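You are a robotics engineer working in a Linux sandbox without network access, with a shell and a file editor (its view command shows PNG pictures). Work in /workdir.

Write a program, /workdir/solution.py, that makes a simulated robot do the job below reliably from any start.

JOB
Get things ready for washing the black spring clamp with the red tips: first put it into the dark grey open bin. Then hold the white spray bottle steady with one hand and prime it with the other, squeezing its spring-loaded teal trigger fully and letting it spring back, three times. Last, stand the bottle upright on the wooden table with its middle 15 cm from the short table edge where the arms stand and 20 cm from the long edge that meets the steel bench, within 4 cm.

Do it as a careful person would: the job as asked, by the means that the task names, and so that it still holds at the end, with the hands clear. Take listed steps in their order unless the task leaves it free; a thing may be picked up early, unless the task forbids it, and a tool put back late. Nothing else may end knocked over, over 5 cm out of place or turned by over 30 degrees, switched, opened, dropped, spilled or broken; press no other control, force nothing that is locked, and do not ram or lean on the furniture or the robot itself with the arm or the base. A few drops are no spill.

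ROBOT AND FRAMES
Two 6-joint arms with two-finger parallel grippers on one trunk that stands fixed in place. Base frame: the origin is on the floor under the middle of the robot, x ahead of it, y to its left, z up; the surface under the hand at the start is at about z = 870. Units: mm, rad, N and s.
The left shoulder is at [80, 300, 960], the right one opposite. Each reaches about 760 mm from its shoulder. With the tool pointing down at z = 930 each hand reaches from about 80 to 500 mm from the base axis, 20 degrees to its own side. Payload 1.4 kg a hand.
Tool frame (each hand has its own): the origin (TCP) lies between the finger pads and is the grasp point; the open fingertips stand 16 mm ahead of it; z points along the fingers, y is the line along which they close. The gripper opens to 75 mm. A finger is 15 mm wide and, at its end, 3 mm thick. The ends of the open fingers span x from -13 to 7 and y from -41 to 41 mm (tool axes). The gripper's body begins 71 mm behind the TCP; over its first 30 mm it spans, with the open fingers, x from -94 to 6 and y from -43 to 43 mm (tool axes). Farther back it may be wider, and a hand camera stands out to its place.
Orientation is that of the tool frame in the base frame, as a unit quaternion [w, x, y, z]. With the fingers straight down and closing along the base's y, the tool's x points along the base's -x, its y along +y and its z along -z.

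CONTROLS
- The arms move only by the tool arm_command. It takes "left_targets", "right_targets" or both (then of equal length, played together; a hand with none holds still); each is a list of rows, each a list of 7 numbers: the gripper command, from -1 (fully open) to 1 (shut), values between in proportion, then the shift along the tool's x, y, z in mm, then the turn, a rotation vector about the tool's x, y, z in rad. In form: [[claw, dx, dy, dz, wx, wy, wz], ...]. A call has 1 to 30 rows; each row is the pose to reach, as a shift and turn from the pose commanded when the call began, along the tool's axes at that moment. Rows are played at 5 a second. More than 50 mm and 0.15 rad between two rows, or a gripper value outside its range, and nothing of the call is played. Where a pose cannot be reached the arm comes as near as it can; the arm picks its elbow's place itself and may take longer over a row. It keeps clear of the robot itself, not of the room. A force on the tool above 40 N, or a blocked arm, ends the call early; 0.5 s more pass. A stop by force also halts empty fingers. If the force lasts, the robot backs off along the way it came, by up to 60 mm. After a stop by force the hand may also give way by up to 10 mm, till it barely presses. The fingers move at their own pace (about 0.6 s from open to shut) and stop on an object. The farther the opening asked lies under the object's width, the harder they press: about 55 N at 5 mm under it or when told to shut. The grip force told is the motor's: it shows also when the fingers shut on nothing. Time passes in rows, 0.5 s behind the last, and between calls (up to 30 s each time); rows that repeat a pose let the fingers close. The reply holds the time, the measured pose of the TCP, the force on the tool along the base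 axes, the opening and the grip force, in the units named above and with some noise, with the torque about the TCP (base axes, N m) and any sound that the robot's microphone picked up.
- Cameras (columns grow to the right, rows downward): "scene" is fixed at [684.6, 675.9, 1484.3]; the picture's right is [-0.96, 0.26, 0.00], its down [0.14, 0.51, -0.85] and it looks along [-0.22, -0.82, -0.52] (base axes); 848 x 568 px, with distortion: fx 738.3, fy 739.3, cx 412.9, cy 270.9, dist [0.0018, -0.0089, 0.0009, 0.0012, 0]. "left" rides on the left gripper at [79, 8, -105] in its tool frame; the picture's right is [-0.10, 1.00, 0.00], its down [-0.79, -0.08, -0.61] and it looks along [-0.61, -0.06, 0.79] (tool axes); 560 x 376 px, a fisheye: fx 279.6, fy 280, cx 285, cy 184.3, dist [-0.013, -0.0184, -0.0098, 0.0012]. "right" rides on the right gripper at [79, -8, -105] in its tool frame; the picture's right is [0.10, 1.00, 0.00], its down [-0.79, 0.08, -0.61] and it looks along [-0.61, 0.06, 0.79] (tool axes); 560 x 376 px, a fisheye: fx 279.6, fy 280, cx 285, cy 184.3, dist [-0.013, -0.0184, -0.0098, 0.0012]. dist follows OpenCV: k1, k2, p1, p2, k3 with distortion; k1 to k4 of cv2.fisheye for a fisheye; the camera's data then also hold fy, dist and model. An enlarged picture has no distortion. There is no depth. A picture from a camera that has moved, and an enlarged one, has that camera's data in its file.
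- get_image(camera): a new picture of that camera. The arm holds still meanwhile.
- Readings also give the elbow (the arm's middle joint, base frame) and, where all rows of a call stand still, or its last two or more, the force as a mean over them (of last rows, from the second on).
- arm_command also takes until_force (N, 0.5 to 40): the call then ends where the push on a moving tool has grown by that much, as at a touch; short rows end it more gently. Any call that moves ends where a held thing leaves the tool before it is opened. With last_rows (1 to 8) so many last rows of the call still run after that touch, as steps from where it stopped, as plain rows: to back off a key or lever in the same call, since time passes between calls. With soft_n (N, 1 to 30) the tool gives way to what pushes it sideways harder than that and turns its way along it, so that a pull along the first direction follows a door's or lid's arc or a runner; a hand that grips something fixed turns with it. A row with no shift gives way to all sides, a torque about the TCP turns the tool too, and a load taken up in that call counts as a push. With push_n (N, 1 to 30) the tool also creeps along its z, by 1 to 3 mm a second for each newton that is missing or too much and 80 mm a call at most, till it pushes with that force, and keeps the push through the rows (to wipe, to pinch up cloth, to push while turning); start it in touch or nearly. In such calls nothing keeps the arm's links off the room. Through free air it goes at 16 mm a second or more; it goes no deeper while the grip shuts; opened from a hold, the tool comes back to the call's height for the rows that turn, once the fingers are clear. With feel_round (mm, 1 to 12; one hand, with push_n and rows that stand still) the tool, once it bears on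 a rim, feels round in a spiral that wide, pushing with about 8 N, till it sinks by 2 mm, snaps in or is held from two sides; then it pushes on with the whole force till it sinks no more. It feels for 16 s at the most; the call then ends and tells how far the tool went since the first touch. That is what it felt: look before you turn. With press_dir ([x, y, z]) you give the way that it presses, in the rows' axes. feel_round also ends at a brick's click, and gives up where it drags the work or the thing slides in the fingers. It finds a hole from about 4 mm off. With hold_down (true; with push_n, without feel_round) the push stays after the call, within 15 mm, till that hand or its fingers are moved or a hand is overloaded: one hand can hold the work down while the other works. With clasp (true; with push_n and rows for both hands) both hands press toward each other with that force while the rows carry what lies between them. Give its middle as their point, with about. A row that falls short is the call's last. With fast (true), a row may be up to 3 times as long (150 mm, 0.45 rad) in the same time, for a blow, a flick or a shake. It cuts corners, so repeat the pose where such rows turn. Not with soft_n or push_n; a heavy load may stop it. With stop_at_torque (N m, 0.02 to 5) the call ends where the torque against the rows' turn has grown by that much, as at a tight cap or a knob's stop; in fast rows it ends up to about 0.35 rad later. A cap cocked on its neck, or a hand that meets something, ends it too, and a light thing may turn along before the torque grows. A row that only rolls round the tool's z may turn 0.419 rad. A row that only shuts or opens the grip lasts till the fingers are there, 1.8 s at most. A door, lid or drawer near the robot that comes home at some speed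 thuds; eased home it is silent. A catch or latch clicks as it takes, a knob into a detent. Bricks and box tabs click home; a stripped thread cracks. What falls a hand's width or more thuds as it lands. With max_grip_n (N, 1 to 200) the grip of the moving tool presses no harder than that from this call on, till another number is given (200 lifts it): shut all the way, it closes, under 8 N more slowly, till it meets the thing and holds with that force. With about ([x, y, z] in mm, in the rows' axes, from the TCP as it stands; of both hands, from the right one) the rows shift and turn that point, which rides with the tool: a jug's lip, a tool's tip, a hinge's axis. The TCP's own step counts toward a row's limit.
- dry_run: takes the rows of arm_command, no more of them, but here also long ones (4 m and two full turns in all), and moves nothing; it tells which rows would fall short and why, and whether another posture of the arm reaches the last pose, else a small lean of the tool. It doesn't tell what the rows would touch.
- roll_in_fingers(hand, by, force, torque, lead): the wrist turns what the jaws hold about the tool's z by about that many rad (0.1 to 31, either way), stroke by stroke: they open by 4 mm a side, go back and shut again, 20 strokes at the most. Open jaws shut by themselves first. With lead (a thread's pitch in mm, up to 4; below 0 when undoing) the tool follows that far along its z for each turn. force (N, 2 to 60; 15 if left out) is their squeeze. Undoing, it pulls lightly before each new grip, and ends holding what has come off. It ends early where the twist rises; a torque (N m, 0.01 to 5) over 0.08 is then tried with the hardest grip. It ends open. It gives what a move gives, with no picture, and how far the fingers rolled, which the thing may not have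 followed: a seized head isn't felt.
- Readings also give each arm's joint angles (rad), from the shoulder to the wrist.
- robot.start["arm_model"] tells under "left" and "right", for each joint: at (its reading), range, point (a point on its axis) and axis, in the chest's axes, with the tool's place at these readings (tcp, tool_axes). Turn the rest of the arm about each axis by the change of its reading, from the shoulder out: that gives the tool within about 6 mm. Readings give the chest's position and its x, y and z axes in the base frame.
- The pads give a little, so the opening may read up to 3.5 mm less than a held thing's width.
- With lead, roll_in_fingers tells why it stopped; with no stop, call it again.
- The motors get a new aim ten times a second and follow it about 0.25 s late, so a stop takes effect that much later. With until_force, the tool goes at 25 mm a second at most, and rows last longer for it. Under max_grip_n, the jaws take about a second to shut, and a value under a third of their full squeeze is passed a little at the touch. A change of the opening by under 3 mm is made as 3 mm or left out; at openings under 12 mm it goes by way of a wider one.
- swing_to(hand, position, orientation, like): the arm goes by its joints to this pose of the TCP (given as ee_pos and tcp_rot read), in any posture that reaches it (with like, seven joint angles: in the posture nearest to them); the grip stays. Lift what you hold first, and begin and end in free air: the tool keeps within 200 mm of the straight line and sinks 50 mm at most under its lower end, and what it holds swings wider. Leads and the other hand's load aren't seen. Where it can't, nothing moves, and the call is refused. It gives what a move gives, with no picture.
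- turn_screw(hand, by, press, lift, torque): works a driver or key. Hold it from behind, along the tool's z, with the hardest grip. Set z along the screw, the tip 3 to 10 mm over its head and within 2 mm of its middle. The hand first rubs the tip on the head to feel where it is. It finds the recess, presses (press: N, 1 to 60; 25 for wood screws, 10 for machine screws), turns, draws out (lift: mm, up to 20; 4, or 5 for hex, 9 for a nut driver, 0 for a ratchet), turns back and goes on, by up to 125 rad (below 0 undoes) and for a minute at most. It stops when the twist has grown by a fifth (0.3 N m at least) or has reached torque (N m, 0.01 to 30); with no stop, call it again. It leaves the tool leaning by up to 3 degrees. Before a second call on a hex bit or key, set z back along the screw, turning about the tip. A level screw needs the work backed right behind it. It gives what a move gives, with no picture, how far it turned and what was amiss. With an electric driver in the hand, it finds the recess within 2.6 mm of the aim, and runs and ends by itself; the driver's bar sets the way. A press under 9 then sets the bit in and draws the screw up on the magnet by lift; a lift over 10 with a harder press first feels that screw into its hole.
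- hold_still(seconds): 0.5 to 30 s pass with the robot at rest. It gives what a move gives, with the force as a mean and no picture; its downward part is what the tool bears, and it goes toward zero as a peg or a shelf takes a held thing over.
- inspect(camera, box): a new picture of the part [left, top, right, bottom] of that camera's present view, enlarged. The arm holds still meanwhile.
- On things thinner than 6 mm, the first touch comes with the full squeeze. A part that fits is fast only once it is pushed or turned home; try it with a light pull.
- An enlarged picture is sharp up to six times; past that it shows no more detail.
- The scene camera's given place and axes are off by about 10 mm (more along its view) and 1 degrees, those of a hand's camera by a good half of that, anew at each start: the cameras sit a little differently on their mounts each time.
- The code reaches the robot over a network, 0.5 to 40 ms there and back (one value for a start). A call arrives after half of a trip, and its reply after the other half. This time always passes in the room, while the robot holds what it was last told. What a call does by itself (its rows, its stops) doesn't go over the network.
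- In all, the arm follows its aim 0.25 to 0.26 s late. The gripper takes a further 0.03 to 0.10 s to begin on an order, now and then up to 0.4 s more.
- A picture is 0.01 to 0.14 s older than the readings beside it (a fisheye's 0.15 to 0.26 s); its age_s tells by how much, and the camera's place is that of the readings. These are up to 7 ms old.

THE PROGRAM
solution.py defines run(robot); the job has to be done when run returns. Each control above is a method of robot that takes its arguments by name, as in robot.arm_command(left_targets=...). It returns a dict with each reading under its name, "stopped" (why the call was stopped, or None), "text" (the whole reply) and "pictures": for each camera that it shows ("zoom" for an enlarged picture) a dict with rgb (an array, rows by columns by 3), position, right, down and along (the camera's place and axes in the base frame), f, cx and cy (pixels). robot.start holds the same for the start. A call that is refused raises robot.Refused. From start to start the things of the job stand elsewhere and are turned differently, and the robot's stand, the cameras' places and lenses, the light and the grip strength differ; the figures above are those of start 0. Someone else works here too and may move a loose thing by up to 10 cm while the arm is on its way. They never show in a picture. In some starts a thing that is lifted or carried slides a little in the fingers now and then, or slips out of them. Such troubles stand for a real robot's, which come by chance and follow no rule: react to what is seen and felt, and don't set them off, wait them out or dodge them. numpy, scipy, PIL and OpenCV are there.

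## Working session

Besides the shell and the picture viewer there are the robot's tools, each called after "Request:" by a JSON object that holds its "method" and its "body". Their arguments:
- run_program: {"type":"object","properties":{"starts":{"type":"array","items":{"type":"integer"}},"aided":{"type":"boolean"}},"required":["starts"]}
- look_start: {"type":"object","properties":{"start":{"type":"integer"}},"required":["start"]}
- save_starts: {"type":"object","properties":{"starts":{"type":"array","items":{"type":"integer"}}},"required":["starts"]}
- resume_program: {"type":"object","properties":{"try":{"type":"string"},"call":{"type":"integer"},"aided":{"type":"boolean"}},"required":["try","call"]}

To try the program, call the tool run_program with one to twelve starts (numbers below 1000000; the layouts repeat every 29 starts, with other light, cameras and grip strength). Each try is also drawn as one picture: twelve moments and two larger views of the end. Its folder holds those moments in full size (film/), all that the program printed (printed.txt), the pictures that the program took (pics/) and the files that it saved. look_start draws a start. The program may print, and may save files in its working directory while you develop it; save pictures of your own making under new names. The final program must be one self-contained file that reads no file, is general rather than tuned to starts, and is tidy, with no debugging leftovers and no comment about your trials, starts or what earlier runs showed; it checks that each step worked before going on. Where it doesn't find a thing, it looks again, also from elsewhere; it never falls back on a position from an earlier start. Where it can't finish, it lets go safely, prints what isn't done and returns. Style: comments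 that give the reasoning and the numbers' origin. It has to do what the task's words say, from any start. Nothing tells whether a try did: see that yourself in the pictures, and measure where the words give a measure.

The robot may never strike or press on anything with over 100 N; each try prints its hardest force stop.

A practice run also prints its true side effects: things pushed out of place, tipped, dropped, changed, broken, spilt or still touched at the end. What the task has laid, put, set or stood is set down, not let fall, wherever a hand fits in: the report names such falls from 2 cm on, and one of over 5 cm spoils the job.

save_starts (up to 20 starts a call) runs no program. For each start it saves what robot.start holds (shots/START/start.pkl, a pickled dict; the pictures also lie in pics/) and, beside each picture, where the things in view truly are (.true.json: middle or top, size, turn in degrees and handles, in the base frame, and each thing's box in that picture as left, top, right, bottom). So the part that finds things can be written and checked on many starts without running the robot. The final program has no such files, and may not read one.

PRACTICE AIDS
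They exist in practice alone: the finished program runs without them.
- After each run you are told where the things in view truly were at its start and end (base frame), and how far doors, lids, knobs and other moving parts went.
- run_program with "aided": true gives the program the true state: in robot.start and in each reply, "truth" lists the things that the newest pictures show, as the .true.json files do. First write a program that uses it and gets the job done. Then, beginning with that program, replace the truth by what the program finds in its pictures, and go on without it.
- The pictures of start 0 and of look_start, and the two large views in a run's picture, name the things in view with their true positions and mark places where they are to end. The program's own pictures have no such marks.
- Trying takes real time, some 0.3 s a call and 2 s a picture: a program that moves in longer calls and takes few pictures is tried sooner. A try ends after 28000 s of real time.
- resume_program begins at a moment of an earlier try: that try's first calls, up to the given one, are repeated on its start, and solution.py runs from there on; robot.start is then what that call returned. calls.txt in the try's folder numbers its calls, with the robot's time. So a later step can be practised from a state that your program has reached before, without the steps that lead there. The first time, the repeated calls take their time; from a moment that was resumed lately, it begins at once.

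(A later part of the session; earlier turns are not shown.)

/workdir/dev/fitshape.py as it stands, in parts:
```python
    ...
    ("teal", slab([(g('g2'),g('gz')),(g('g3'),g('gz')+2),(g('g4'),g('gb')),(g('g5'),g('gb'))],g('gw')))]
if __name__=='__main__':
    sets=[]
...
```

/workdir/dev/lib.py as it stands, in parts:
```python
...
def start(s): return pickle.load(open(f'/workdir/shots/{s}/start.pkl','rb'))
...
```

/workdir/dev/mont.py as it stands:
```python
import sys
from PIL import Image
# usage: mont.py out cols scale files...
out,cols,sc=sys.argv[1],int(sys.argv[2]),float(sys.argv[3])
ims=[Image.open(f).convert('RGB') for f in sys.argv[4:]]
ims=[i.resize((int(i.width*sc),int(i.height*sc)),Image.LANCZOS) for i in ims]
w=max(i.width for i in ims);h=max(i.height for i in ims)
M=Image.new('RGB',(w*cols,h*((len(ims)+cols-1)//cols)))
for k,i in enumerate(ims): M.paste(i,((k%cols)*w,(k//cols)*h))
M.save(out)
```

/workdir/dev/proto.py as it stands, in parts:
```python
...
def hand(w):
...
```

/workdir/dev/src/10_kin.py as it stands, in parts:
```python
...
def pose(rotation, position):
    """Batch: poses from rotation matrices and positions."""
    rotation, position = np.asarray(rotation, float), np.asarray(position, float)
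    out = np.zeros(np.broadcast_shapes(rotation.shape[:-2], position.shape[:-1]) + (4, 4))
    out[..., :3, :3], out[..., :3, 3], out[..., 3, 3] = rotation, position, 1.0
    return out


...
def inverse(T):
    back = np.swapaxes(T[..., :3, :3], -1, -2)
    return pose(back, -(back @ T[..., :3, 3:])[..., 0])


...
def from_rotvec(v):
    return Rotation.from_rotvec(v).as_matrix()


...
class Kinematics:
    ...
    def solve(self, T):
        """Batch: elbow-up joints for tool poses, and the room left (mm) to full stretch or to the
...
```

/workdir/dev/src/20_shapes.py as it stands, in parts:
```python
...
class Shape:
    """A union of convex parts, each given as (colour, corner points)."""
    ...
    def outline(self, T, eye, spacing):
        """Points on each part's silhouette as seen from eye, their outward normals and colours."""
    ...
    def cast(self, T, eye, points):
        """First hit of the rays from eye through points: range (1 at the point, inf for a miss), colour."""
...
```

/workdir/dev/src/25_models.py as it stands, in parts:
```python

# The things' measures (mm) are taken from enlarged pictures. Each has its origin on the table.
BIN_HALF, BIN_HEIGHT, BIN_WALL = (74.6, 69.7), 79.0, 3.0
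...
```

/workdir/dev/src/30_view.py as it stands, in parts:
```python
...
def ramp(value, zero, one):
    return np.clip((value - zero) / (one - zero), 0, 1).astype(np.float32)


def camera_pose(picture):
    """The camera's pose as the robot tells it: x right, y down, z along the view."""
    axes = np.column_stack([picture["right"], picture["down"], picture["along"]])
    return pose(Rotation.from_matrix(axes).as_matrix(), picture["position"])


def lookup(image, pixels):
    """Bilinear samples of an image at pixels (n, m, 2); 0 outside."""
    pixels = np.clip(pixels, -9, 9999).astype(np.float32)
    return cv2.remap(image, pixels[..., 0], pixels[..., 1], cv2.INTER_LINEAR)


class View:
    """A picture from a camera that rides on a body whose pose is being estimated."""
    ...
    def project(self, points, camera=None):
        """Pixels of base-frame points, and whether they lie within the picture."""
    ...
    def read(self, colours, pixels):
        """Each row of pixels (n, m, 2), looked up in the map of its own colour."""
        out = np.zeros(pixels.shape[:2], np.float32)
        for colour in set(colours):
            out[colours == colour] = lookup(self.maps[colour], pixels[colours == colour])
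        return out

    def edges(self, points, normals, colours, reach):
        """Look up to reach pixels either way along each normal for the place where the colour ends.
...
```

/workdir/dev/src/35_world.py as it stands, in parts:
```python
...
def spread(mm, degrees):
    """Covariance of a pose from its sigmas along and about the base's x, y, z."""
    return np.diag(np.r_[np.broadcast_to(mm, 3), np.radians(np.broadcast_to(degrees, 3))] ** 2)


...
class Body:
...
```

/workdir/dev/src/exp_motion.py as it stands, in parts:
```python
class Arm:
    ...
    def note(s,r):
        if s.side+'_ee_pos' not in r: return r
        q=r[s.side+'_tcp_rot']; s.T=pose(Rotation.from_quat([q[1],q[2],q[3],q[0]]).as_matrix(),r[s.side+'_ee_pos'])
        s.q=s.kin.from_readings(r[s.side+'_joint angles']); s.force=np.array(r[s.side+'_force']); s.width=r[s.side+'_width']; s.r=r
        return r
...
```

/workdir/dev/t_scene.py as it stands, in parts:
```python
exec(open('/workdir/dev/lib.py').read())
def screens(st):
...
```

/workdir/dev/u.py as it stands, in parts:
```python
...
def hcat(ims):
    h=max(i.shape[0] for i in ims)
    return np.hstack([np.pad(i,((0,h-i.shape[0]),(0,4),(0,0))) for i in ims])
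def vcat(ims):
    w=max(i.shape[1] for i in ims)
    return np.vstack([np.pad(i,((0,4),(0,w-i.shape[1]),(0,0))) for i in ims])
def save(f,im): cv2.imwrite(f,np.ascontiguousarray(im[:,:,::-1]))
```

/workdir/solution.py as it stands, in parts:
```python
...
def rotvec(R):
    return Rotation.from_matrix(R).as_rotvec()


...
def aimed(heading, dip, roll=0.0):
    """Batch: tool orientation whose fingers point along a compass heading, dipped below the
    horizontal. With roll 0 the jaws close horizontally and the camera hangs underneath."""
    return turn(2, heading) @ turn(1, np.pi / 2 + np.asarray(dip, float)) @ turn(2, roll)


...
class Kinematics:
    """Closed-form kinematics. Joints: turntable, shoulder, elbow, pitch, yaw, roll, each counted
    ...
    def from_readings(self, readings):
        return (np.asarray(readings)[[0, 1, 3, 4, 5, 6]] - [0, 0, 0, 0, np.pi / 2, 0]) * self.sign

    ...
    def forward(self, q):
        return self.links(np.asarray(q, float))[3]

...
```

View /tmp/m.png

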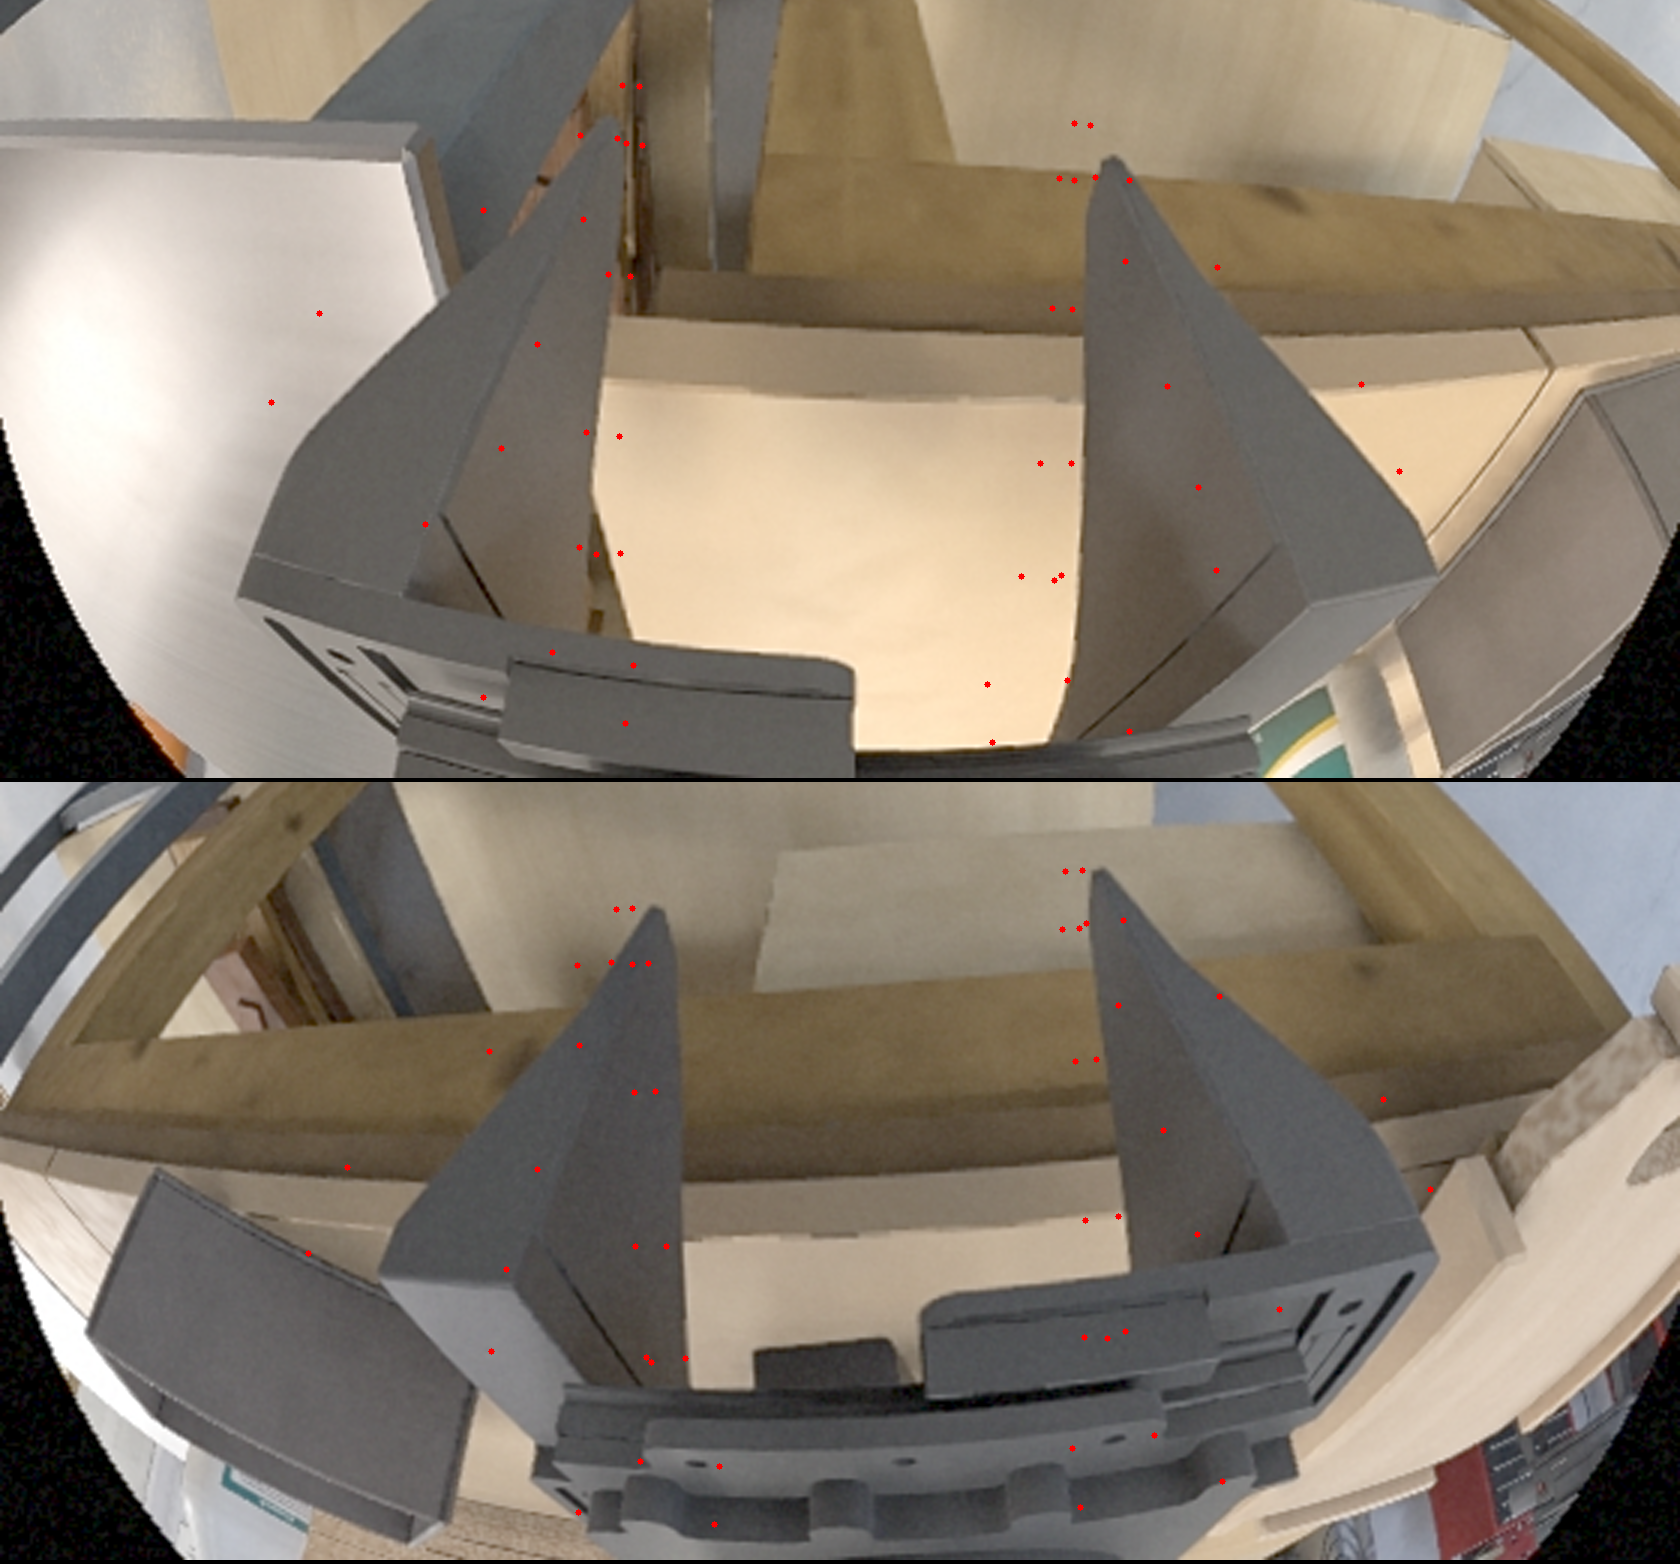

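```bash
cd /workdir; export OMP_NUM_THREADS=1; cat > dev/fitfinger.py <<'E'
exec(open('/workdir/dev/lib.py').read())
def tool(st,side):
    q=st[side+'_tcp_rot'];return pose(Rotation.from_quat([q[1],q[2],q[3],q[0]]).as_matrix(),st[side+'_ee_pos'])
ZS=np.array([16,13,6,0,-10,-20,-30,-40,-47,-56.])
p0=np.r_[7,7,  -5,-9,-16,-22,-32,-42,-57,-80,-94,-94,  2.5,3.5,5,6,10,15,21,28,30,31]
def parts(p,w=75):
    hi=np.interp(ZS,[-56,16],[p[1],p[0]]);lo=p[2:12];t=p[12:]
    ring=lambda i,s:[(hi[i],s*w/2,ZS[i]),(hi[i],s*(w/2+t[i]),ZS[i]),(lo[i],s*w/2,ZS[i]),(lo[i],s*(w/2+3),ZS[i])]
    return [('hand',np.array(ring(i,s)+ring(i+1,s))) for s in(-1,1) for i in range(9)]
def handmap(v):
    uv=v.project(np.array([(x,s*y,z) for s in(-1,1) for x,y,z in[(3,52,-45),(3,50,-35),(3,54,-50),(0,45,-30),(-10,37.5,-20)]],float))[0]
    c=np.median(lookup(v.rgb,uv[None])[0],0);r,g,b=np.moveaxis(v.rgb,-1,0)
    w=(r-b)/(r+b+10)-(c[0]-c[2])/(c[0]+c[2]+10)
    v.maps['hand']=ramp(g/c[1],2.1,1.4)*ramp(w,.24,.12)
def cont(sh,v):
    X,N,C=sh.outline(np.eye(4),v.eye,1.5)
    k=np.isinf(sh.cast(np.eye(4),v.eye,X+1.2*N)[0])&(X[:,2]>-54)&((X[:,0]>-10)|(X[:,2]>-25))
    return X[k],N[k],C[k]
if __name__=='__main__':
  V=[]
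  for s in range(40):
    st=start(s)
    for side in('left','right'):
        p=st['pictures'][side];M=inverse(tool(st,side))@camera_pose(p);v=View(p,Body(M),np.eye(4));handmap(v);v.m=np.zeros(6);V.append(v)
  p=p0.copy();sg=np.r_[3,.1,np.full(10,5.),np.full(10,3.)];P6=np.linalg.inv(spread(4,.5))
  for it,reach in enumerate([22,18,14,10,8,6,5,4,4,3,3,3]):
    pa=parts(p);sh=Shape(pa);D=np.array([[b[1]-a[1] for a,b in zip(pa,parts(p+.01*e))] for e in np.eye(len(p))])/.01
    H=np.diag(1/sg**2);g=(p0-p)/sg**2;tot=[];CC=np.array([c for _,c in pa]).reshape(-1,3);DD=D.reshape(len(p),-1,3)
    for v in V:
        X,N,C=cont(sh,v);o,h,px=v.edges(X,N,C,reach)
        d=X[:,None]-CC;wt=np.exp(-abs((d*N[:,None]).sum(2))/.05)/(.3+np.linalg.norm(d,axis=2))*(abs(d[...,2])<10.1)*(abs(d[...,1])<35);wt/=wt.sum(1,keepdims=True)+1e-12
        J=np.c_[np.einsum('nc,pck,nk->np',wt,DD,N),-N,-np.cross(X-v.eye,N)]
        w=h/.5**2*.2/(1+(o/(max(.5,.4*reach*.4)))**2)**1.5;A=J.T@(w[:,None]*J);b=J.T@(w*o);A[-6:,-6:]+=P6;b[-6:]-=P6@v.m
        Ai=np.linalg.inv(A[-6:,-6:]);H+=A[:-6,:-6]-A[:-6,-6:]@Ai@A[-6:,:-6];g+=b[:-6]-A[:-6,-6:]@Ai@b[-6:];v.tmp=(Ai,A,b);tot.append(o[h>0]);v.q=np.mean((h>0)&(abs(o)<.7))
    d=np.linalg.solve(H,g)*(it>2);p+=d
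    for v in V:
        Ai,A,b=v.tmp;c=Ai@(b[-6:]-A[-6:,:-6]@d);v.m+=c;B=v.carrier;B.T=pose(from_rotvec(c[3:])@B.T[:3,:3],B.T[:3,3]+c[:3])
    print(it,np.median(abs(np.hstack(tot))).round(2),abs(d).max().round(2),flush=True)
  print(p[:2],p[2:12],p[12:],sep='\n');m=np.array([v.m for v in V]);m[:,3:]*=57.3
  for k in(0,1):print('mean',m[k::2].mean(0),'sd',m[k::2].std(0))
  print(np.sort([v.q for v in V]))
  np.save('/tmp/finger.npy',p);ims=[]
  for v in [V[21],V[18],min(V,key=lambda v:v.q),V[0]]:
    k=2;im=cv2.resize((255*(v.picture['rgb']/255)**.55).astype(np.uint8),None,fx=k,fy=k,interpolation=cv2.INTER_CUBIC)
    X=np.vstack([cont(sh,v)[0],[(np.interp(z,[-56,16],[p[1],p[0]]),s*37.5,z) for z in range(-56,17,6) for s in(-1,1)]])
    for uv in v.project(X)[0]:cv2.circle(im,tuple(((uv+.5)*k).astype(int)),1,(255,0,0),-1)
    ims.append(im[230:,100:1020])
  save('/tmp/m.png',vcat([hcat(ims[:2]),hcat(ims[2:])]))
E
python dev/fitfinger.py
```

```text
0 3.23 0.0
1 1.3 0.0
2 1.08 0.0
3 1.03 19.63
4 0.32 5.78
5 0.21 1.35
6 0.19 0.98
7 0.18 1.33
8 0.18 0.79
9 0.17 1.03
10 0.16 2.23
11 0.16 4.48
[6.14 6.91]
[  8.65  -3.85 -10.43 -16.02 -22.01 -27.6  -36.32 -80.01 -94.02 -94.  ]
[ 3.66  4.46  5.56  6.58  8.11 12.05 16.03 19.89 22.73 25.96]
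mean [ 0.65  0.07  0.69  0.04  0.02 -0.02] sd [4.98 2.95 5.16 0.18 0.21 0.16]
mean [ 1.82 -0.01 -1.27 -0.21 -0.05  0.06] sd [4.85 2.82 6.26 0.28 0.11 0.19]
[0.68 0.83 0.84 0.85 0.85 0.86 0.86 0.86 0.87 0.87 0.87 0.87 0.87 0.87 0.87 0.88 0.88 0.88 0.88 0.88 0.88 0.88 0.88 0.89 0.89 0.89 0.89 0.89 0.89 0.89 0.89
 0.89 0.89 0.89 0.9  0.9  0.9  0.9  0.9  0.9  0.9  0.9  0.9  0.9  0.9  0.9  0.91 0.91 0.91 0.91 0.91 0.91 0.91 0.91 0.91 0.91 0.91 0.91 0.91 0.91 0.91 0.91
 0.91 0.91 0.92 0.92 0.92 0.92 0.92 0.92 0.92 0.92 0.92 0.92 0.92 0.92 0.93 0.93 0.93 0.94]
```

View /tmp/m.png

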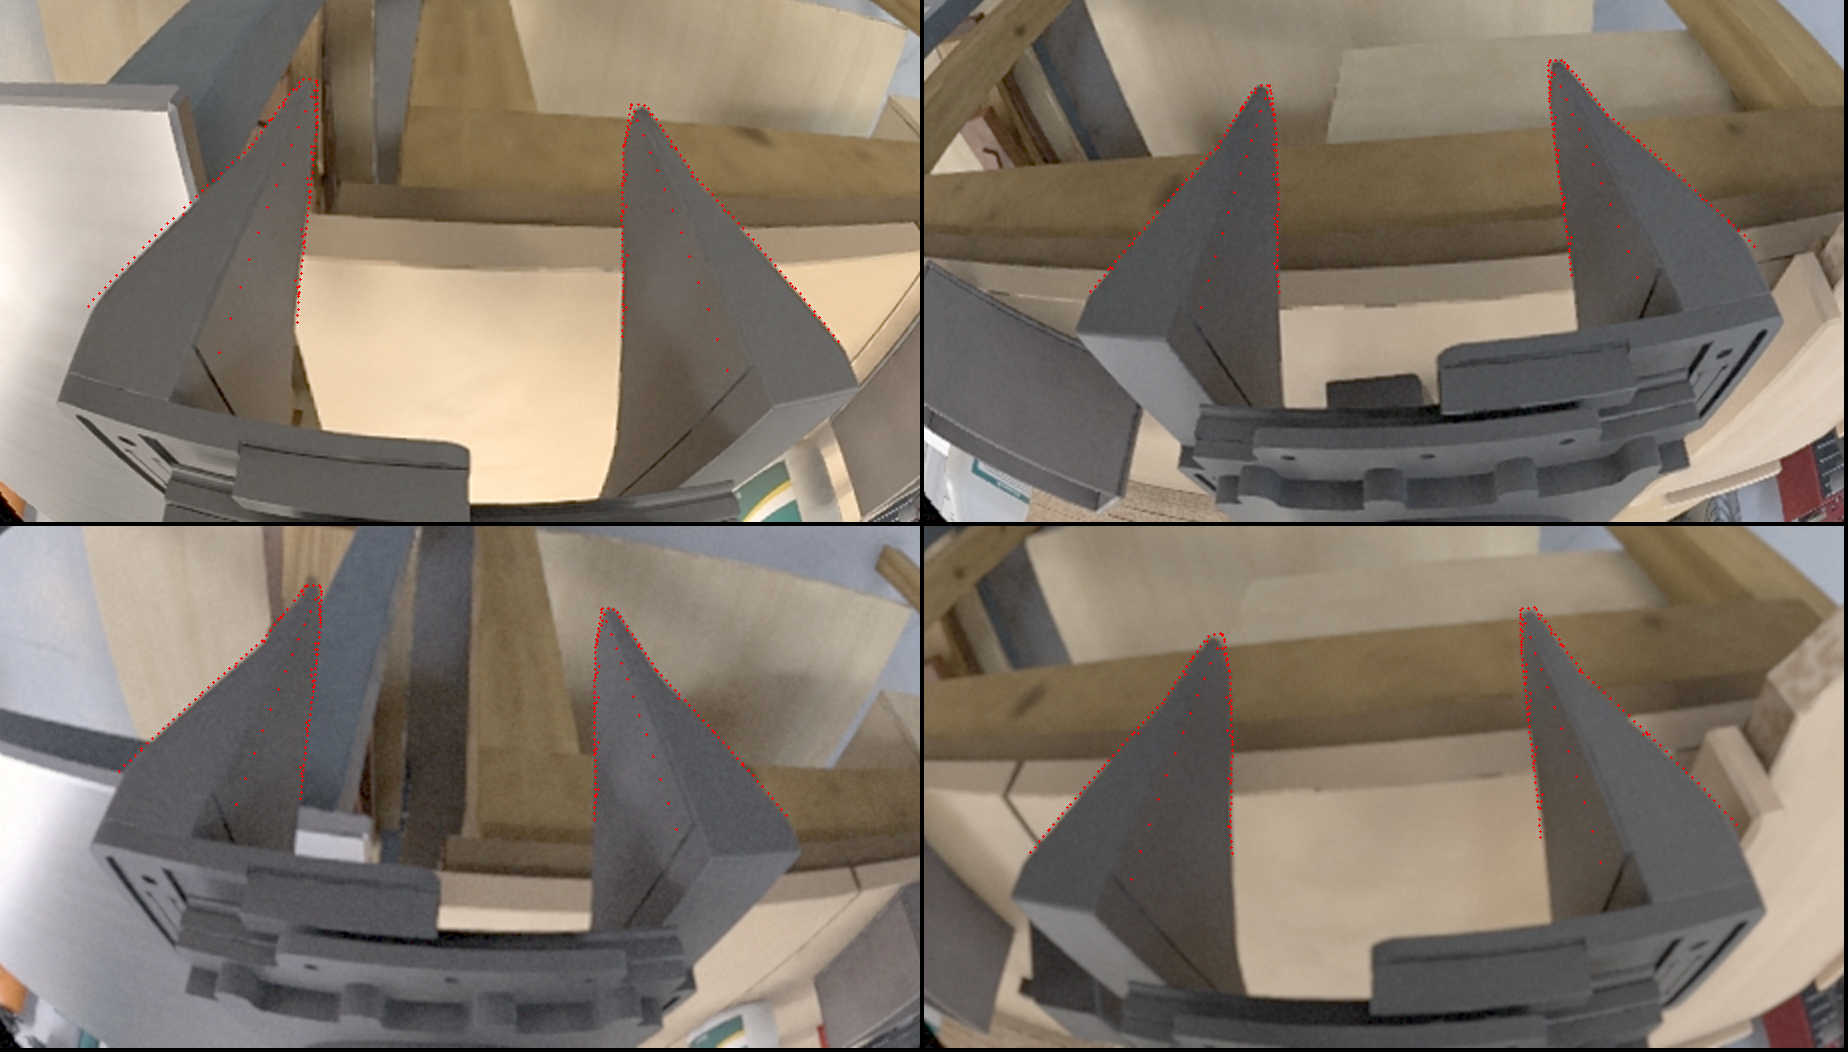

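```bash
cd /workdir; export OMP_NUM_THREADS=1; cat > dev/src/40_arm.py <<'E'


# ---------------------------------------------------------------- moving an arm
# Joint friction: a moving joint comes to rest this far short of its command (from the readings).
JOINT_LAG = np.radians([0.25, 0.75, 0.35, 0.4, 0.35, 0.35])
JOINT_SAG = np.radians([0.0, 0.15, 0.0, 0.0, 0.0, 0.0])


class Arm:
    """One arm, in terms of its own readings. Rows are relative to the commanded pose, which no reply
    tells, so that is tracked here, as joint angles (aim)."""

    def __init__(self, robot, side):
        self.robot, self.side, self.kin = robot, side, Kinematics(robot.start, side)
        self.claw, self.stopped = -1.0, None
        self.note(robot.start)
        self.aim = self.q.copy()

    def note(self, reply):
        w, x, y, z = reply[self.side + "_tcp_rot"]
        self.read = pose(Rotation.from_quat([x, y, z, w]).as_matrix(), reply[self.side + "_ee_pos"])
        self.q = self.kin.from_readings(reply[self.side + "_joint angles"])
        self.width = reply[self.side + "_width"]

    def send(self, aims, claws=None, **options):
        """Play joint commands, one per row. False if the robot ended the move early."""
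        claws = np.full(len(aims), self.claw) if claws is None else claws
        for first in range(0, len(aims), 30):
            part = aims[first:first + 30]
            steps = inverse(self.kin.forward(self.aim)) @ self.kin.forward(part)
            rows = np.c_[claws[first:first + 30], steps[:, :3, 3], rotvec(steps[:, :3, :3])]
            reply = self.robot.arm_command(**{self.side + "_targets": rows.tolist()}, **options)
            self.note(reply)
            self.stopped = reply["stopped"]
            if self.stopped:
                # After a stop the robot moves its command back to where the tool is.
                self.aim = self.q.copy()
                return False
            self.aim = part[-1].copy()
        return True

    def follow(self, path, pace=30.0, **options):
        """Go along a dense joint path at up to pace mm a row, easing in and out, and lead each joint
        by its lag."""
        path = np.vstack([self.q, path])
        poses = self.kin.forward(path)
        moves = inverse(poses[:-1]) @ poses[1:]
        # 300 mm a radian keeps the turn per row under the limit of 0.15 rad at any pace used here.
        lengths = np.maximum(np.linalg.norm(moves[:, :3, 3], axis=1), 300 * np.linalg.norm(rotvec(moves[:, :3, :3]), axis=1))
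        along = np.r_[0, np.cumsum(lengths + 1e-6)]
        time = np.linspace(0, 1, int(1.4 * along[-1] / pace) + 4)
        at = along[-1] * (0.2 * time + 0.8 * time ** 2 * (3 - 2 * time))
        wanted = np.column_stack([np.interp(at, along, joint) for joint in path.T])
        lead, aims = self.aim - self.q + JOINT_SAG, []
        for change, q in zip(np.diff(wanted, axis=0), wanted[1:]):
            # A joint that has next to no way to go keeps its command, and so stays where it is.
            moving = abs(change) > 1e-5
            lead = np.where(moving, np.clip(lead + 8 * change, -JOINT_LAG, JOINT_LAG), lead)
            aims.append(q + lead - JOINT_SAG)
        return self.send(np.array(aims + aims[-1:] * 2), **options)

    def nudge(self, target, tolerance):
        """One correction toward a pose close by, with as few joints as will do, since each joint
        that moves adds its own stick-slip. False if none is needed."""
        def miss(q):
            moves = inverse(target) @ self.kin.forward(q)
            # 100 mm a radian: about what a turn does to the ends of the hand.
            return np.concatenate([moves[..., :3, 3], 100 * rotvec(moves[..., :3, :3])], -1)

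        error = miss(self.q)
        if np.linalg.norm(error) < tolerance:
            return False
        J = (miss(self.q + 1e-3 * np.eye(6)) - error).T / 1e-3
        best = None
        for used in box((0, 1), (0, 1), (0, 1))[:, None] * np.ones((8, 1)), :
            for joints in (np.r_[a, b] for a in used[:, 0] for b in used[:, 0]):
                A = J * joints
                step = -np.linalg.solve(A.T @ A + 15 ** 2 * np.eye(6), A.T @ error)
                # Stick-slip leaves a joint about 0.15 degrees from where it was sent.
                cost = np.sum((error + A @ step) ** 2) + np.sum((A * np.radians(0.15)) ** 2)
                if best is None or cost < best[0]:
                    best = cost, step
        step = best[1]
        if not np.any(abs(step) > 1e-4):
            return False
        lead = self.aim - self.q + JOINT_SAG
        way = np.sign(step)
        lead = np.where(abs(step) > 1e-4, way * np.maximum(way * lead, JOINT_LAG), lead)
        aim = self.q + step + lead - JOINT_SAG
        self.send(self.aim + np.array([0.5, 1, 1, 1])[:, None] * (aim - self.aim))
        return True

    def grip(self, opening, force=None):
        """Set the opening (mm); with a force (N), the jaws stop on what they meet and hold with it."""
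        self.claw = 1 - 2 * opening / FULL_OPENING
        # Under a force limit the jaws take about a second.
        return self.send(np.tile(self.aim, (7 if force else 3, 1)), max_grip_n=force or 200)
E
python - <<'E'
p='/workdir/dev/src/40_arm.py';s=open(p).read()
a=s.index("        for used in box(");b=s.index("        step = best[1]")
s=s[:a]+'''        for joints in np.indices([2] * 6).reshape(6, -1).T:
            A = J * joints
            step = -np.linalg.solve(A.T @ A + 15 ** 2 * np.eye(6), A.T @ error)
            # Stick-slip leaves a joint about 0.15 degrees from where it was sent.
            cost = np.sum((error + A @ step) ** 2) + np.sum((A * np.radians(0.15)) ** 2)
            if best is None or cost < best[0]:
                best = cost, step
'''+s[b:]
open(p,'w').write(s)
E
cat > /tmp/e.py <<'E'
import pickle
def run(robot):
    log=open('log.txt','w');P=lambda *a:print(*a,file=log,flush=True);np.set_printoptions(precision=2,suppress=True,linewidth=160)
    L,R=Arm(robot,'left'),Arm(robot,'right');data=[]
    def go(a,T,tol=2):
        q,room=a.kin.solve(T)
        if room<0: P('unreach',room);return False
        a.follow(a.q+np.linspace(0,1,60)[1:,None]*(q-a.q));P(a.side,'room',round(float(room)),'err',a.read[:3,3]-T[:3,3],np.degrees(a.q-q),a.stopped)
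        for i in range(5):
            q0=a.q.copy();a0=a.aim.copy()
            if not a.nudge(T,tol):break
            P('   nudge',a.read[:3,3]-T[:3,3],'daim',np.degrees(a.aim-a0),'dq',np.degrees(a.q-q0),'lead',np.degrees(a.aim-a.q))
        return True
    def shot(a,tag):
        r=robot.get_image(camera=a.side);a.note(r);data.append((tag,a.side,r['pictures'][a.side],a.read,a.q,a.width,L.q,R.q))
    for a in(L,R): data.append(('start',a.side,robot.start['pictures'][a.side],a.read,a.q,a.width,L.q,R.q))
    for a,s in((L,1),(R,-1)): go(a,pose(aimed(0,1.45),[380,300*s,1040]),4)
    go(L,pose(aimed(-.15,1.13),[500,240,1060]));shot(L,'survey')
    go(R,pose(aimed(.15,1.35),[450,-240,1060]));shot(R,'survey1')
    go(R,pose(aimed(.15,1.2),[490,-260,1080]));shot(R,'survey2')
    go(R,pose(aimed(.1,.95),[500,-260,1150]));shot(R,'survey3')
    go(R,pose(aimed(0,1.1),[560,-300,1000]))
    for w in(75,50,25,0):
        R.grip(w);shot(R,'w%d'%w)
    R.grip(75)
    go(L,pose(aimed(-.15,.8),[660,230,1020]));shot(L,'hover')
    go(L,pose(aimed(-.15,.8),[680,230,970]));shot(L,'hover2')
    go(L,pose(aimed(-.45,.8),[600,100,1040]));shot(L,'bin')
    go(L,pose(aimed(-1.2,.1),[500,100,1100]));shot(L,'side')
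    data.append(('scene','scene',robot.get_image(camera='scene')['pictures']['scene'],None,None,None,L.q,R.q))
    pickle.dump((robot.start['arm_model'],robot.start['chest position'],data),open('data.pkl','wb'))
E
cat dev/src/[0-9]*.py /tmp/e.py > solution.py; python -c "import solution"
```

```text
(no output)
```

Request:
{"method": "run_program", "body": {"starts": [10,9,25]}}

```text
start 10: the program crashed; ended at 10 s after 5 calls; force stops 0; side effects: none; picture: runs/008_start10/film.png
truly, at the start (base frame, mm): spring clamp middle [684.0, 140.0, 879.0], turned 7.0 degrees; parts bin middle [525.0, 12.0, 910.0], turned 92.0 degrees; spray bottle middle [668.0, -70.0, 1005.0], turned 0.0 degrees; spray bottle trigger middle [631.0, -70.0, 1095.0], turned to -0.0 degrees (shut 0.0, open 20.0); work table middle [2000.0, 190.0, 435.0], turned 0.0 degrees; hold-down block middle [569.0, 236.0, 900.0], turned 10.0 degrees; hold-down block middle [750.0, 316.0, 900.0], turned 170.0 degrees; routing jig middle [570.0, 605.0, 895.0], turned -2.0 degrees; parts tub middle [795.0, 206.0, 895.0], turned 3.0 degrees; hex key middle [819.0, -286.0, 872.0], turned 0.0 degrees; wood screw middle [825.0, -310.0, 873.0], turned 4.0 degrees; hex nut middle [820.0, -220.0, 874.0], turned 20.0 degrees; wood screw middle [812.0, -185.0, 873.0], turned 30.0 degrees; hex nut middle [817.0, -150.0, 874.0], turned 0.0 degrees
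truly, at the end (base frame, mm): spring clamp middle [684.0, 140.0, 879.0], turned 7.0 degrees; parts bin middle [525.0, 12.0, 910.0], turned 92.0 degrees; spray bottle middle [668.0, -70.0, 1005.0], turned 0.0 degrees; spray bottle trigger middle [631.0, -70.0, 1095.0], turned to -0.0 degrees (shut 0.0, open 20.0); work table middle [2000.0, 190.0, 435.0], turned 0.0 degrees; hold-down block middle [569.0, 236.0, 900.0], turned 10.0 degrees; hold-down block middle [750.0, 316.0, 900.0], turned 170.0 degrees; parts tub middle [795.0, 206.0, 895.0], turned 3.0 degrees; routing jig middle [570.0, 605.0, 895.0], turned -2.0 degrees
truly, parts that move: spray bottle trigger turns from 0 (shut) to 20 (open) degrees: -0 at the start, -0 to -0 on the way, -0 at the end
Traceback (most recent call last):
  File "solution.py", line 797, in run
    go(L,pose(aimed(-.15,1.13),[500,240,1060]));shot(L,'survey')
                                                ~~~~^^^^^^^^^^^^
  File "solution.py", line 794, in shot
    r=robot.get_image(camera=a.side);a.note(r);data.append((tag,a.side,r['pictures'][a.side],a.read,a.q,a.width,L.q,R.q))
                                     ~~~~~~^^^
  File "solution.py", line 703, in note
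    w, x, y, z = reply[self.side + "_tcp_rot"]
                 ~~~~~^^^^^^^^^^^^^^^^^^^^^^^^
KeyError: 'left_tcp_rot'

start 9: the program crashed; ended at 11 s after 6 calls; force stops 0; side effects: none; picture: runs/008_start9/film.png
truly, at the start (base frame, mm): spring clamp middle [741.0, 264.0, 879.0], turned 80.0 degrees; parts bin middle [575.0, 37.0, 910.0], turned -129.0 degrees; spray bottle middle [718.0, -120.0, 1005.0], turned 0.0 degrees; spray bottle trigger middle [681.0, -120.0, 1095.0], turned to -0.0 degrees (shut 0.0, open 20.0); work table middle [2050.0, 140.0, 435.0], turned 0.0 degrees; hold-down block middle [610.0, 269.0, 900.0], turned 10.0 degrees; routing jig middle [620.0, 555.0, 895.0], turned -2.0 degrees; hold-down block middle [800.0, 354.0, 900.0], turned 170.0 degrees
truly, at the end (base frame, mm): spring clamp middle [741.0, 264.0, 879.0], turned 80.0 degrees; parts bin middle [575.0, 37.0, 910.0], turned -129.0 degrees; spray bottle middle [718.0, -120.0, 1005.0], turned 0.0 degrees; spray bottle trigger middle [681.0, -120.0, 1095.0], turned to -0.0 degrees (shut 0.0, open 20.0); work table middle [2050.0, 140.0, 435.0], turned 0.0 degrees; hold-down block middle [610.0, 269.0, 900.0], turned 10.0 degrees; hold-down block middle [800.0, 354.0, 900.0], turned 170.0 degrees; routing jig middle [620.0, 555.0, 895.0], turned -2.0 degrees; parts tub middle [845.0, 244.0, 895.0], turned 3.0 degrees
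truly, parts that move: spray bottle trigger turns from 0 (shut) to 20 (open) degrees: -0 at the start, -0 to -0 on the way, -0 at the end
Traceback (most recent call last):
  File "solution.py", line 797, in run
    go(L,pose(aimed(-.15,1.13),[500,240,1060]));shot(L,'survey')
                                                ~~~~^^^^^^^^^^^^
  File "solution.py", line 794, in shot
    r=robot.get_image(camera=a.side);a.note(r);data.append((tag,a.side,r['pictures'][a.side],a.read,a.q,a.width,L.q,R.q))
                                     ~~~~~~^^^
  File "solution.py", line 703, in note
    w, x, y, z = reply[self.side + "_tcp_rot"]
                 ~~~~~^^^^^^^^^^^^^^^^^^^^^^^^
KeyError: 'left_tcp_rot'

start 25: the program crashed; ended at 15 s after 9 calls; force stops 0; side effects: none; picture: runs/008_start25/film.png
truly, at the start (base frame, mm): spring clamp middle [691.0, 274.0, 879.0], turned 80.0 degrees; parts bin middle [723.0, 48.0, 910.0], turned 52.0 degrees; spray bottle middle [668.0, -120.0, 1005.0], turned 0.0 degrees; spray bottle trigger middle [631.0, -120.0, 1095.0], turned to -0.0 degrees (shut 0.0, open 20.0); work table middle [2000.0, 140.0, 435.0], turned 0.0 degrees; hold-down block middle [560.0, 279.0, 900.0], turned 10.0 degrees; routing jig middle [570.0, 555.0, 895.0], turned -2.0 degrees; hold-down block middle [750.0, 364.0, 900.0], turned 170.0 degrees; parts tub middle [795.0, 254.0, 895.0], turned 3.0 degrees; wood screw middle [812.0, -235.0, 873.0], turned 30.0 degrees; hex nut middle [820.0, -270.0, 874.0], turned 20.0 degrees; hex nut middle [817.0, -200.0, 874.0], turned 0.0 degrees
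truly, at the end (base frame, mm): spring clamp middle [691.0, 274.0, 879.0], turned 80.0 degrees; parts bin middle [723.0, 48.0, 910.0], turned 52.0 degrees; spray bottle middle [668.0, -120.0, 1005.0], turned 0.0 degrees; spray bottle trigger middle [631.0, -120.0, 1095.0], turned to -0.0 degrees (shut 0.0, open 20.0); work table middle [2000.0, 140.0, 435.0], turned 0.0 degrees; hold-down block middle [560.0, 279.0, 900.0], turned 10.0 degrees; hold-down block middle [750.0, 364.0, 900.0], turned 170.0 degrees; parts tub middle [795.0, 254.0, 895.0], turned 3.0 degrees; routing jig middle [570.0, 555.0, 895.0], turned -2.0 degrees
truly, parts that move: spray bottle trigger turns from 0 (shut) to 20 (open) degrees: -0 at the start, -0 to -0 on the way, -0 at the end
Traceback (most recent call last):
  File "solution.py", line 797, in run
    go(L,pose(aimed(-.15,1.13),[500,240,1060]));shot(L,'survey')
                                                ~~~~^^^^^^^^^^^^
  File "solution.py", line 794, in shot
    r=robot.get_image(camera=a.side);a.note(r);data.append((tag,a.side,r['pictures'][a.side],a.read,a.q,a.width,L.q,R.q))
                                     ~~~~~~^^^
  File "solution.py", line 703, in note
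    w, x, y, z = reply[self.side + "_tcp_rot"]
                 ~~~~~^^^^^^^^^^^^^^^^^^^^^^^^
KeyError: 'left_tcp_rot'
```

```bash
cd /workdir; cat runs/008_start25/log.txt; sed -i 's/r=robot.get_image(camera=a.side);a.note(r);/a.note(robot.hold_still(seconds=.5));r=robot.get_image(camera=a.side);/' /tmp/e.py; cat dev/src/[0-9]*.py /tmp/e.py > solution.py
```

```text
left room 5 err [-2.3  1.   1.1] [ 0.13 -0.58  0.47 -0.05 -0.18 -0.16] None
right room 5 err [-0.3 -0.2  0.6] [ 0.13 -0.29  0.06 -0.16  0.3   0.19] None
left room 23 err [ 0.  -1.4 -0.5] [-0.19  0.15 -0.28  0.03  0.13  0.12] None
   nudge [-1.  -0.5 -1.4] daim [ 0.    0.    0.    1.   -1.1  -0.78] dq [ 0.    0.23 -0.17  0.63 -0.69 -0.34] lead [-0.06  0.22  0.1  -0.05 -0.2  -0.21]
   nudge [ 0.5 -0.4  2.1] daim [ 0.    0.   -0.75  0.    0.    0.  ] dq [ 0.    0.11 -0.8   0.11  0.06 -0.17] lead [-0.06  0.11  0.15 -0.17 -0.25 -0.04]
   nudge [-1.   0.1 -3.7] daim [0.   0.   0.51 0.   0.   0.63] dq [ 0.    0.    1.2  -0.34 -0.17  0.29] lead [-0.06  0.11 -0.54  0.18 -0.08  0.31]
   nudge [-0.4 -1.1  2. ] daim [ 0.    0.   -0.82  0.43  0.69  0.  ] dq [ 0.    0.   -1.32  0.52  0.52  0.11] lead [-0.06  0.11 -0.05  0.1   0.09  0.19]
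   nudge [-0.3 -0.8  1.1] daim [ 0.    0.    0.89 -0.8  -0.67  0.  ] dq [-0.11  0.    0.23 -0.11 -0.4   0.11] lead [ 0.05  0.11  0.61 -0.59 -0.18  0.08]
```

Request:
{"method": "run_program", "body": {"starts": [10,9]}}

```text
start 10: the program ran to its end; ended at 60 s after 50 calls; force stops 0; side effects: none; picture: runs/009_start10/film.png
truly, at the start (base frame, mm): spring clamp middle [684.0, 140.0, 879.0], turned 7.0 degrees; parts bin middle [525.0, 12.0, 910.0], turned 92.0 degrees; spray bottle middle [668.0, -70.0, 1005.0], turned 0.0 degrees; spray bottle trigger middle [631.0, -70.0, 1095.0], turned to -0.0 degrees (shut 0.0, open 20.0); work table middle [2000.0, 190.0, 435.0], turned 0.0 degrees; hold-down block middle [569.0, 236.0, 900.0], turned 10.0 degrees; hold-down block middle [750.0, 316.0, 900.0], turned 170.0 degrees; routing jig middle [570.0, 605.0, 895.0], turned -2.0 degrees; parts tub middle [795.0, 206.0, 895.0], turned 3.0 degrees; hex key middle [819.0, -286.0, 872.0], turned 0.0 degrees; wood screw middle [825.0, -310.0, 873.0], turned 4.0 degrees; hex nut middle [820.0, -220.0, 874.0], turned 20.0 degrees; wood screw middle [812.0, -185.0, 873.0], turned 30.0 degrees; hex nut middle [817.0, -150.0, 874.0], turned 0.0 degrees
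truly, at the end (base frame, mm): spring clamp middle [645.0, 70.0, 879.0], turned 5.0 degrees; parts bin middle [525.0, 12.0, 910.0], turned 92.0 degrees; spray bottle middle [668.0, -70.0, 1005.0], turned 0.0 degrees; spray bottle trigger middle [631.0, -70.0, 1095.0], turned to -0.0 degrees (shut 0.0, open 20.0); work table middle [2000.0, 190.0, 435.0], turned 0.0 degrees; hold-down block middle [569.0, 236.0, 900.0], turned 10.0 degrees; hex key middle [819.0, -286.0, 872.0], turned 0.0 degrees; wood screw middle [825.0, -310.0, 873.0], turned 4.0 degrees; hex nut middle [820.0, -220.0, 874.0], turned 20.0 degrees; wood screw middle [812.0, -185.0, 873.0], turned 30.0 degrees; hex nut middle [817.0, -150.0, 874.0], turned 0.0 degrees; parts tub middle [795.0, 206.0, 895.0], turned 3.0 degrees; hold-down block middle [750.0, 316.0, 900.0], turned 170.0 degrees
truly, parts that move: spray bottle trigger turns from 0 (shut) to 20 (open) degrees: -0 at the start, -0 to -0 on the way, -0 at the end

start 9: the program ran to its end; ended at 58 s after 49 calls; force stops 0; side effects: none; picture: runs/009_start9/film.png
truly, at the start (base frame, mm): spring clamp middle [741.0, 264.0, 879.0], turned 80.0 degrees; parts bin middle [575.0, 37.0, 910.0], turned -129.0 degrees; spray bottle middle [718.0, -120.0, 1005.0], turned 0.0 degrees; spray bottle trigger middle [681.0, -120.0, 1095.0], turned to -0.0 degrees (shut 0.0, open 20.0); work table middle [2050.0, 140.0, 435.0], turned 0.0 degrees; hold-down block middle [610.0, 269.0, 900.0], turned 10.0 degrees; routing jig middle [620.0, 555.0, 895.0], turned -2.0 degrees; hold-down block middle [800.0, 354.0, 900.0], turned 170.0 degrees
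truly, at the end (base frame, mm): spring clamp middle [741.0, 264.0, 879.0], turned 80.0 degrees; parts bin middle [575.0, 37.0, 910.0], turned -129.0 degrees; spray bottle middle [718.0, -120.0, 1005.0], turned 0.0 degrees; spray bottle trigger middle [681.0, -120.0, 1095.0], turned to -0.0 degrees (shut 0.0, open 20.0); work table middle [2050.0, 140.0, 435.0], turned 0.0 degrees; hold-down block middle [610.0, 269.0, 900.0], turned 10.0 degrees; hex key middle [869.0, -336.0, 872.0], turned 0.0 degrees; wood screw middle [862.0, -235.0, 873.0], turned 30.0 degrees; hex nut middle [870.0, -270.0, 874.0], turned 20.0 degrees; wood screw middle [875.0, -360.0, 873.0], turned 4.0 degrees; hex nut middle [867.0, -200.0, 874.0], turned 0.0 degrees; parts tub middle [845.0, 244.0, 895.0], turned 3.0 degrees; hold-down block middle [800.0, 354.0, 900.0], turned 170.0 degrees
truly, parts that move: spray bottle trigger turns from 0 (shut) to 20 (open) degrees: -0 at the start, -0 to -0 on the way, -0 at the end
```

```bash
cd /workdir; cat runs/009_start10/log.txt | cut -c1-175; ls runs/009_start10/pics/*.png; python dev/mont.py /tmp/m.png 4 0.85 $(ls runs/009_start10/pics/*.png | grep -v 000_ | head -12)
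```

```text
left room 5 err [-1.8  1.4  0. ] [ 0.16 -0.35  0.48 -0.   -0.19 -0.02] None
right room 5 err [-0.9  0.8  0.1] [ 0.1  -0.12  0.08  0.17  0.12  0.27] None
left room 23 err [1.8 0.7 0.6] [ 0.18  0.45 -0.88  0.32  0.29  0.38] None
unreach -9.834611121049965
unreach -10.603851606952896
unreach -9.90207181877583
right room 23 err [ 3.  -2.   0.8] [-0.3   0.31 -0.56 -0.31 -0.22 -0.18] None
   nudge [-0.6 -0.3 -0.5] daim [ 0.    0.    0.    1.21 -0.73  0.  ] dq [ 0.11  0.23 -0.4   1.2  -0.46 -0.11] lead [-0.07  0.06  0.61 -0.08 -0.4  -0.05]
unreach -3.6089689215591534
left room 2 err [  0.8  -0.3 -15.6] [ 0.02  1.63 -0.31 -0.02 -0.03  0.1 ] None
   nudge [-1.4  2.2 -0.1] daim [ 0.    0.   -3.37  2.82  0.    0.  ] dq [ 0.17 -1.49 -0.29  0.8   0.    0.  ] lead [ 0.06  0.46 -3.12  1.63  0.38  0.25]
   nudge [ 1.4 -0.4 -1.9] daim [ 0.    0.    3.78 -2.64  0.62  0.  ] dq [ 0.    0.46 -0.11 -0.8   0.8   0.11] lead [ 0.06  0.    0.77 -0.21  0.2   0.14]
   nudge [0.6 0.6 8.1] daim [ 0.    0.   -1.64  1.34 -0.74 -0.67] dq [ 0.   -0.46 -0.97  0.92 -0.11 -0.23] lead [ 0.06  0.46  0.11  0.21 -0.43 -0.3 ]
   nudge [ 2.  -0.1 -0.8] daim [ 0.    0.    1.63 -1.32  0.    0.  ] dq [ 0.    0.57  0.57 -0.92 -0.11 -0.06] lead [ 0.06 -0.11  1.17 -0.19 -0.32 -0.24]
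   nudge [-1.2  0.9 -9.8] daim [ 0.    0.   -1.87  1.45  0.    0.  ] dq [0.  0.4 0.4 0.8 0.  0. ] lead [ 0.06 -0.51 -1.1   0.46 -0.32 -0.24]
left room 9 err [-0.8  0.  -4.3] [ 0.07  0.9  -1.03  1.16  0.34  0.32] None
   nudge [ 0.8 -1.5 23. ] daim [ 0.    0.   -2.49  0.    0.   -0.58] dq [-0.11 -1.09 -2.69  0.06  0.11 -0.34] lead [-0.2  -0.71  1.58 -0.82 -0.11 -0.21]
   nudge [-1.5  0.6  0.2] daim [ 0.    0.    3.99 -1.22 -0.84  0.  ] dq [ 0.   -0.11  4.07 -0.97 -0.63 -0.06] lead [-0.2  -0.6   1.5  -1.07 -0.31 -0.15]
   nudge [ 0.5  0.1 -3.2] daim [ 0.    0.    0.25 -0.65  0.    0.  ] dq [ 0.    0.    0.92 -1.09 -0.06  0.  ] lead [-0.2  -0.6   0.84 -0.63 -0.25 -0.15]
   nudge [-0.7  0.6  7.2] daim [ 0.    0.   -1.85  1.46  0.    0.  ] dq [ 0.    0.   -2.23  1.49  0.    0.  ] lead [-0.2  -0.6   1.23 -0.66 -0.25 -0.15]
   nudge [-1.6  0.4 -5.3] daim [ 0.    0.    1.56 -1.02  0.    0.  ] dq [-0.06  0.    2.41 -1.09  0.    0.  ] lead [-0.14 -0.6   0.38 -0.58 -0.25 -0.15]
left room 54 err [0.5 0.9 2.8] [ 0.15 -0.03 -0.44  0.36  0.2   0.14] None
   nudge [-2.5  1.3 -1.4] daim [0.   0.   0.   1.94 0.   0.54] dq [ 0.   -0.34  0.52  1.09  0.    0.52] lead [ 0.1  -0.52  0.27  0.09  0.15  0.24]
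   nudge [-1.1  1.  -0.4] daim [ 0.    1.51  0.   -2.14  0.   -1.41] dq [ 0.    0.23  0.11 -1.26  0.11 -0.69] lead [ 0.1   0.76  0.16 -0.8   0.03 -0.48]
runs/009_start10/pics/000_left.png
runs/009_start10/pics/000_right.png
runs/009_start10/pics/000_scene.png
runs/009_start10/pics/006_left.png
runs/009_start10/pics/008_right.png
runs/009_start10/pics/011_right.png
runs/009_start10/pics/013_right.png
runs/009_start10/pics/019_right.png
runs/009_start10/pics/022_right.png
runs/009_start10/pics/026_right.png
runs/009_start10/pics/029_right.png
runs/009_start10/pics/033_left.png
runs/009_start10/pics/043_left.png
runs/009_start10/pics/053_left.png
runs/009_start10/pics/059_left.png
runs/009_start10/pics/060_scene.png
```

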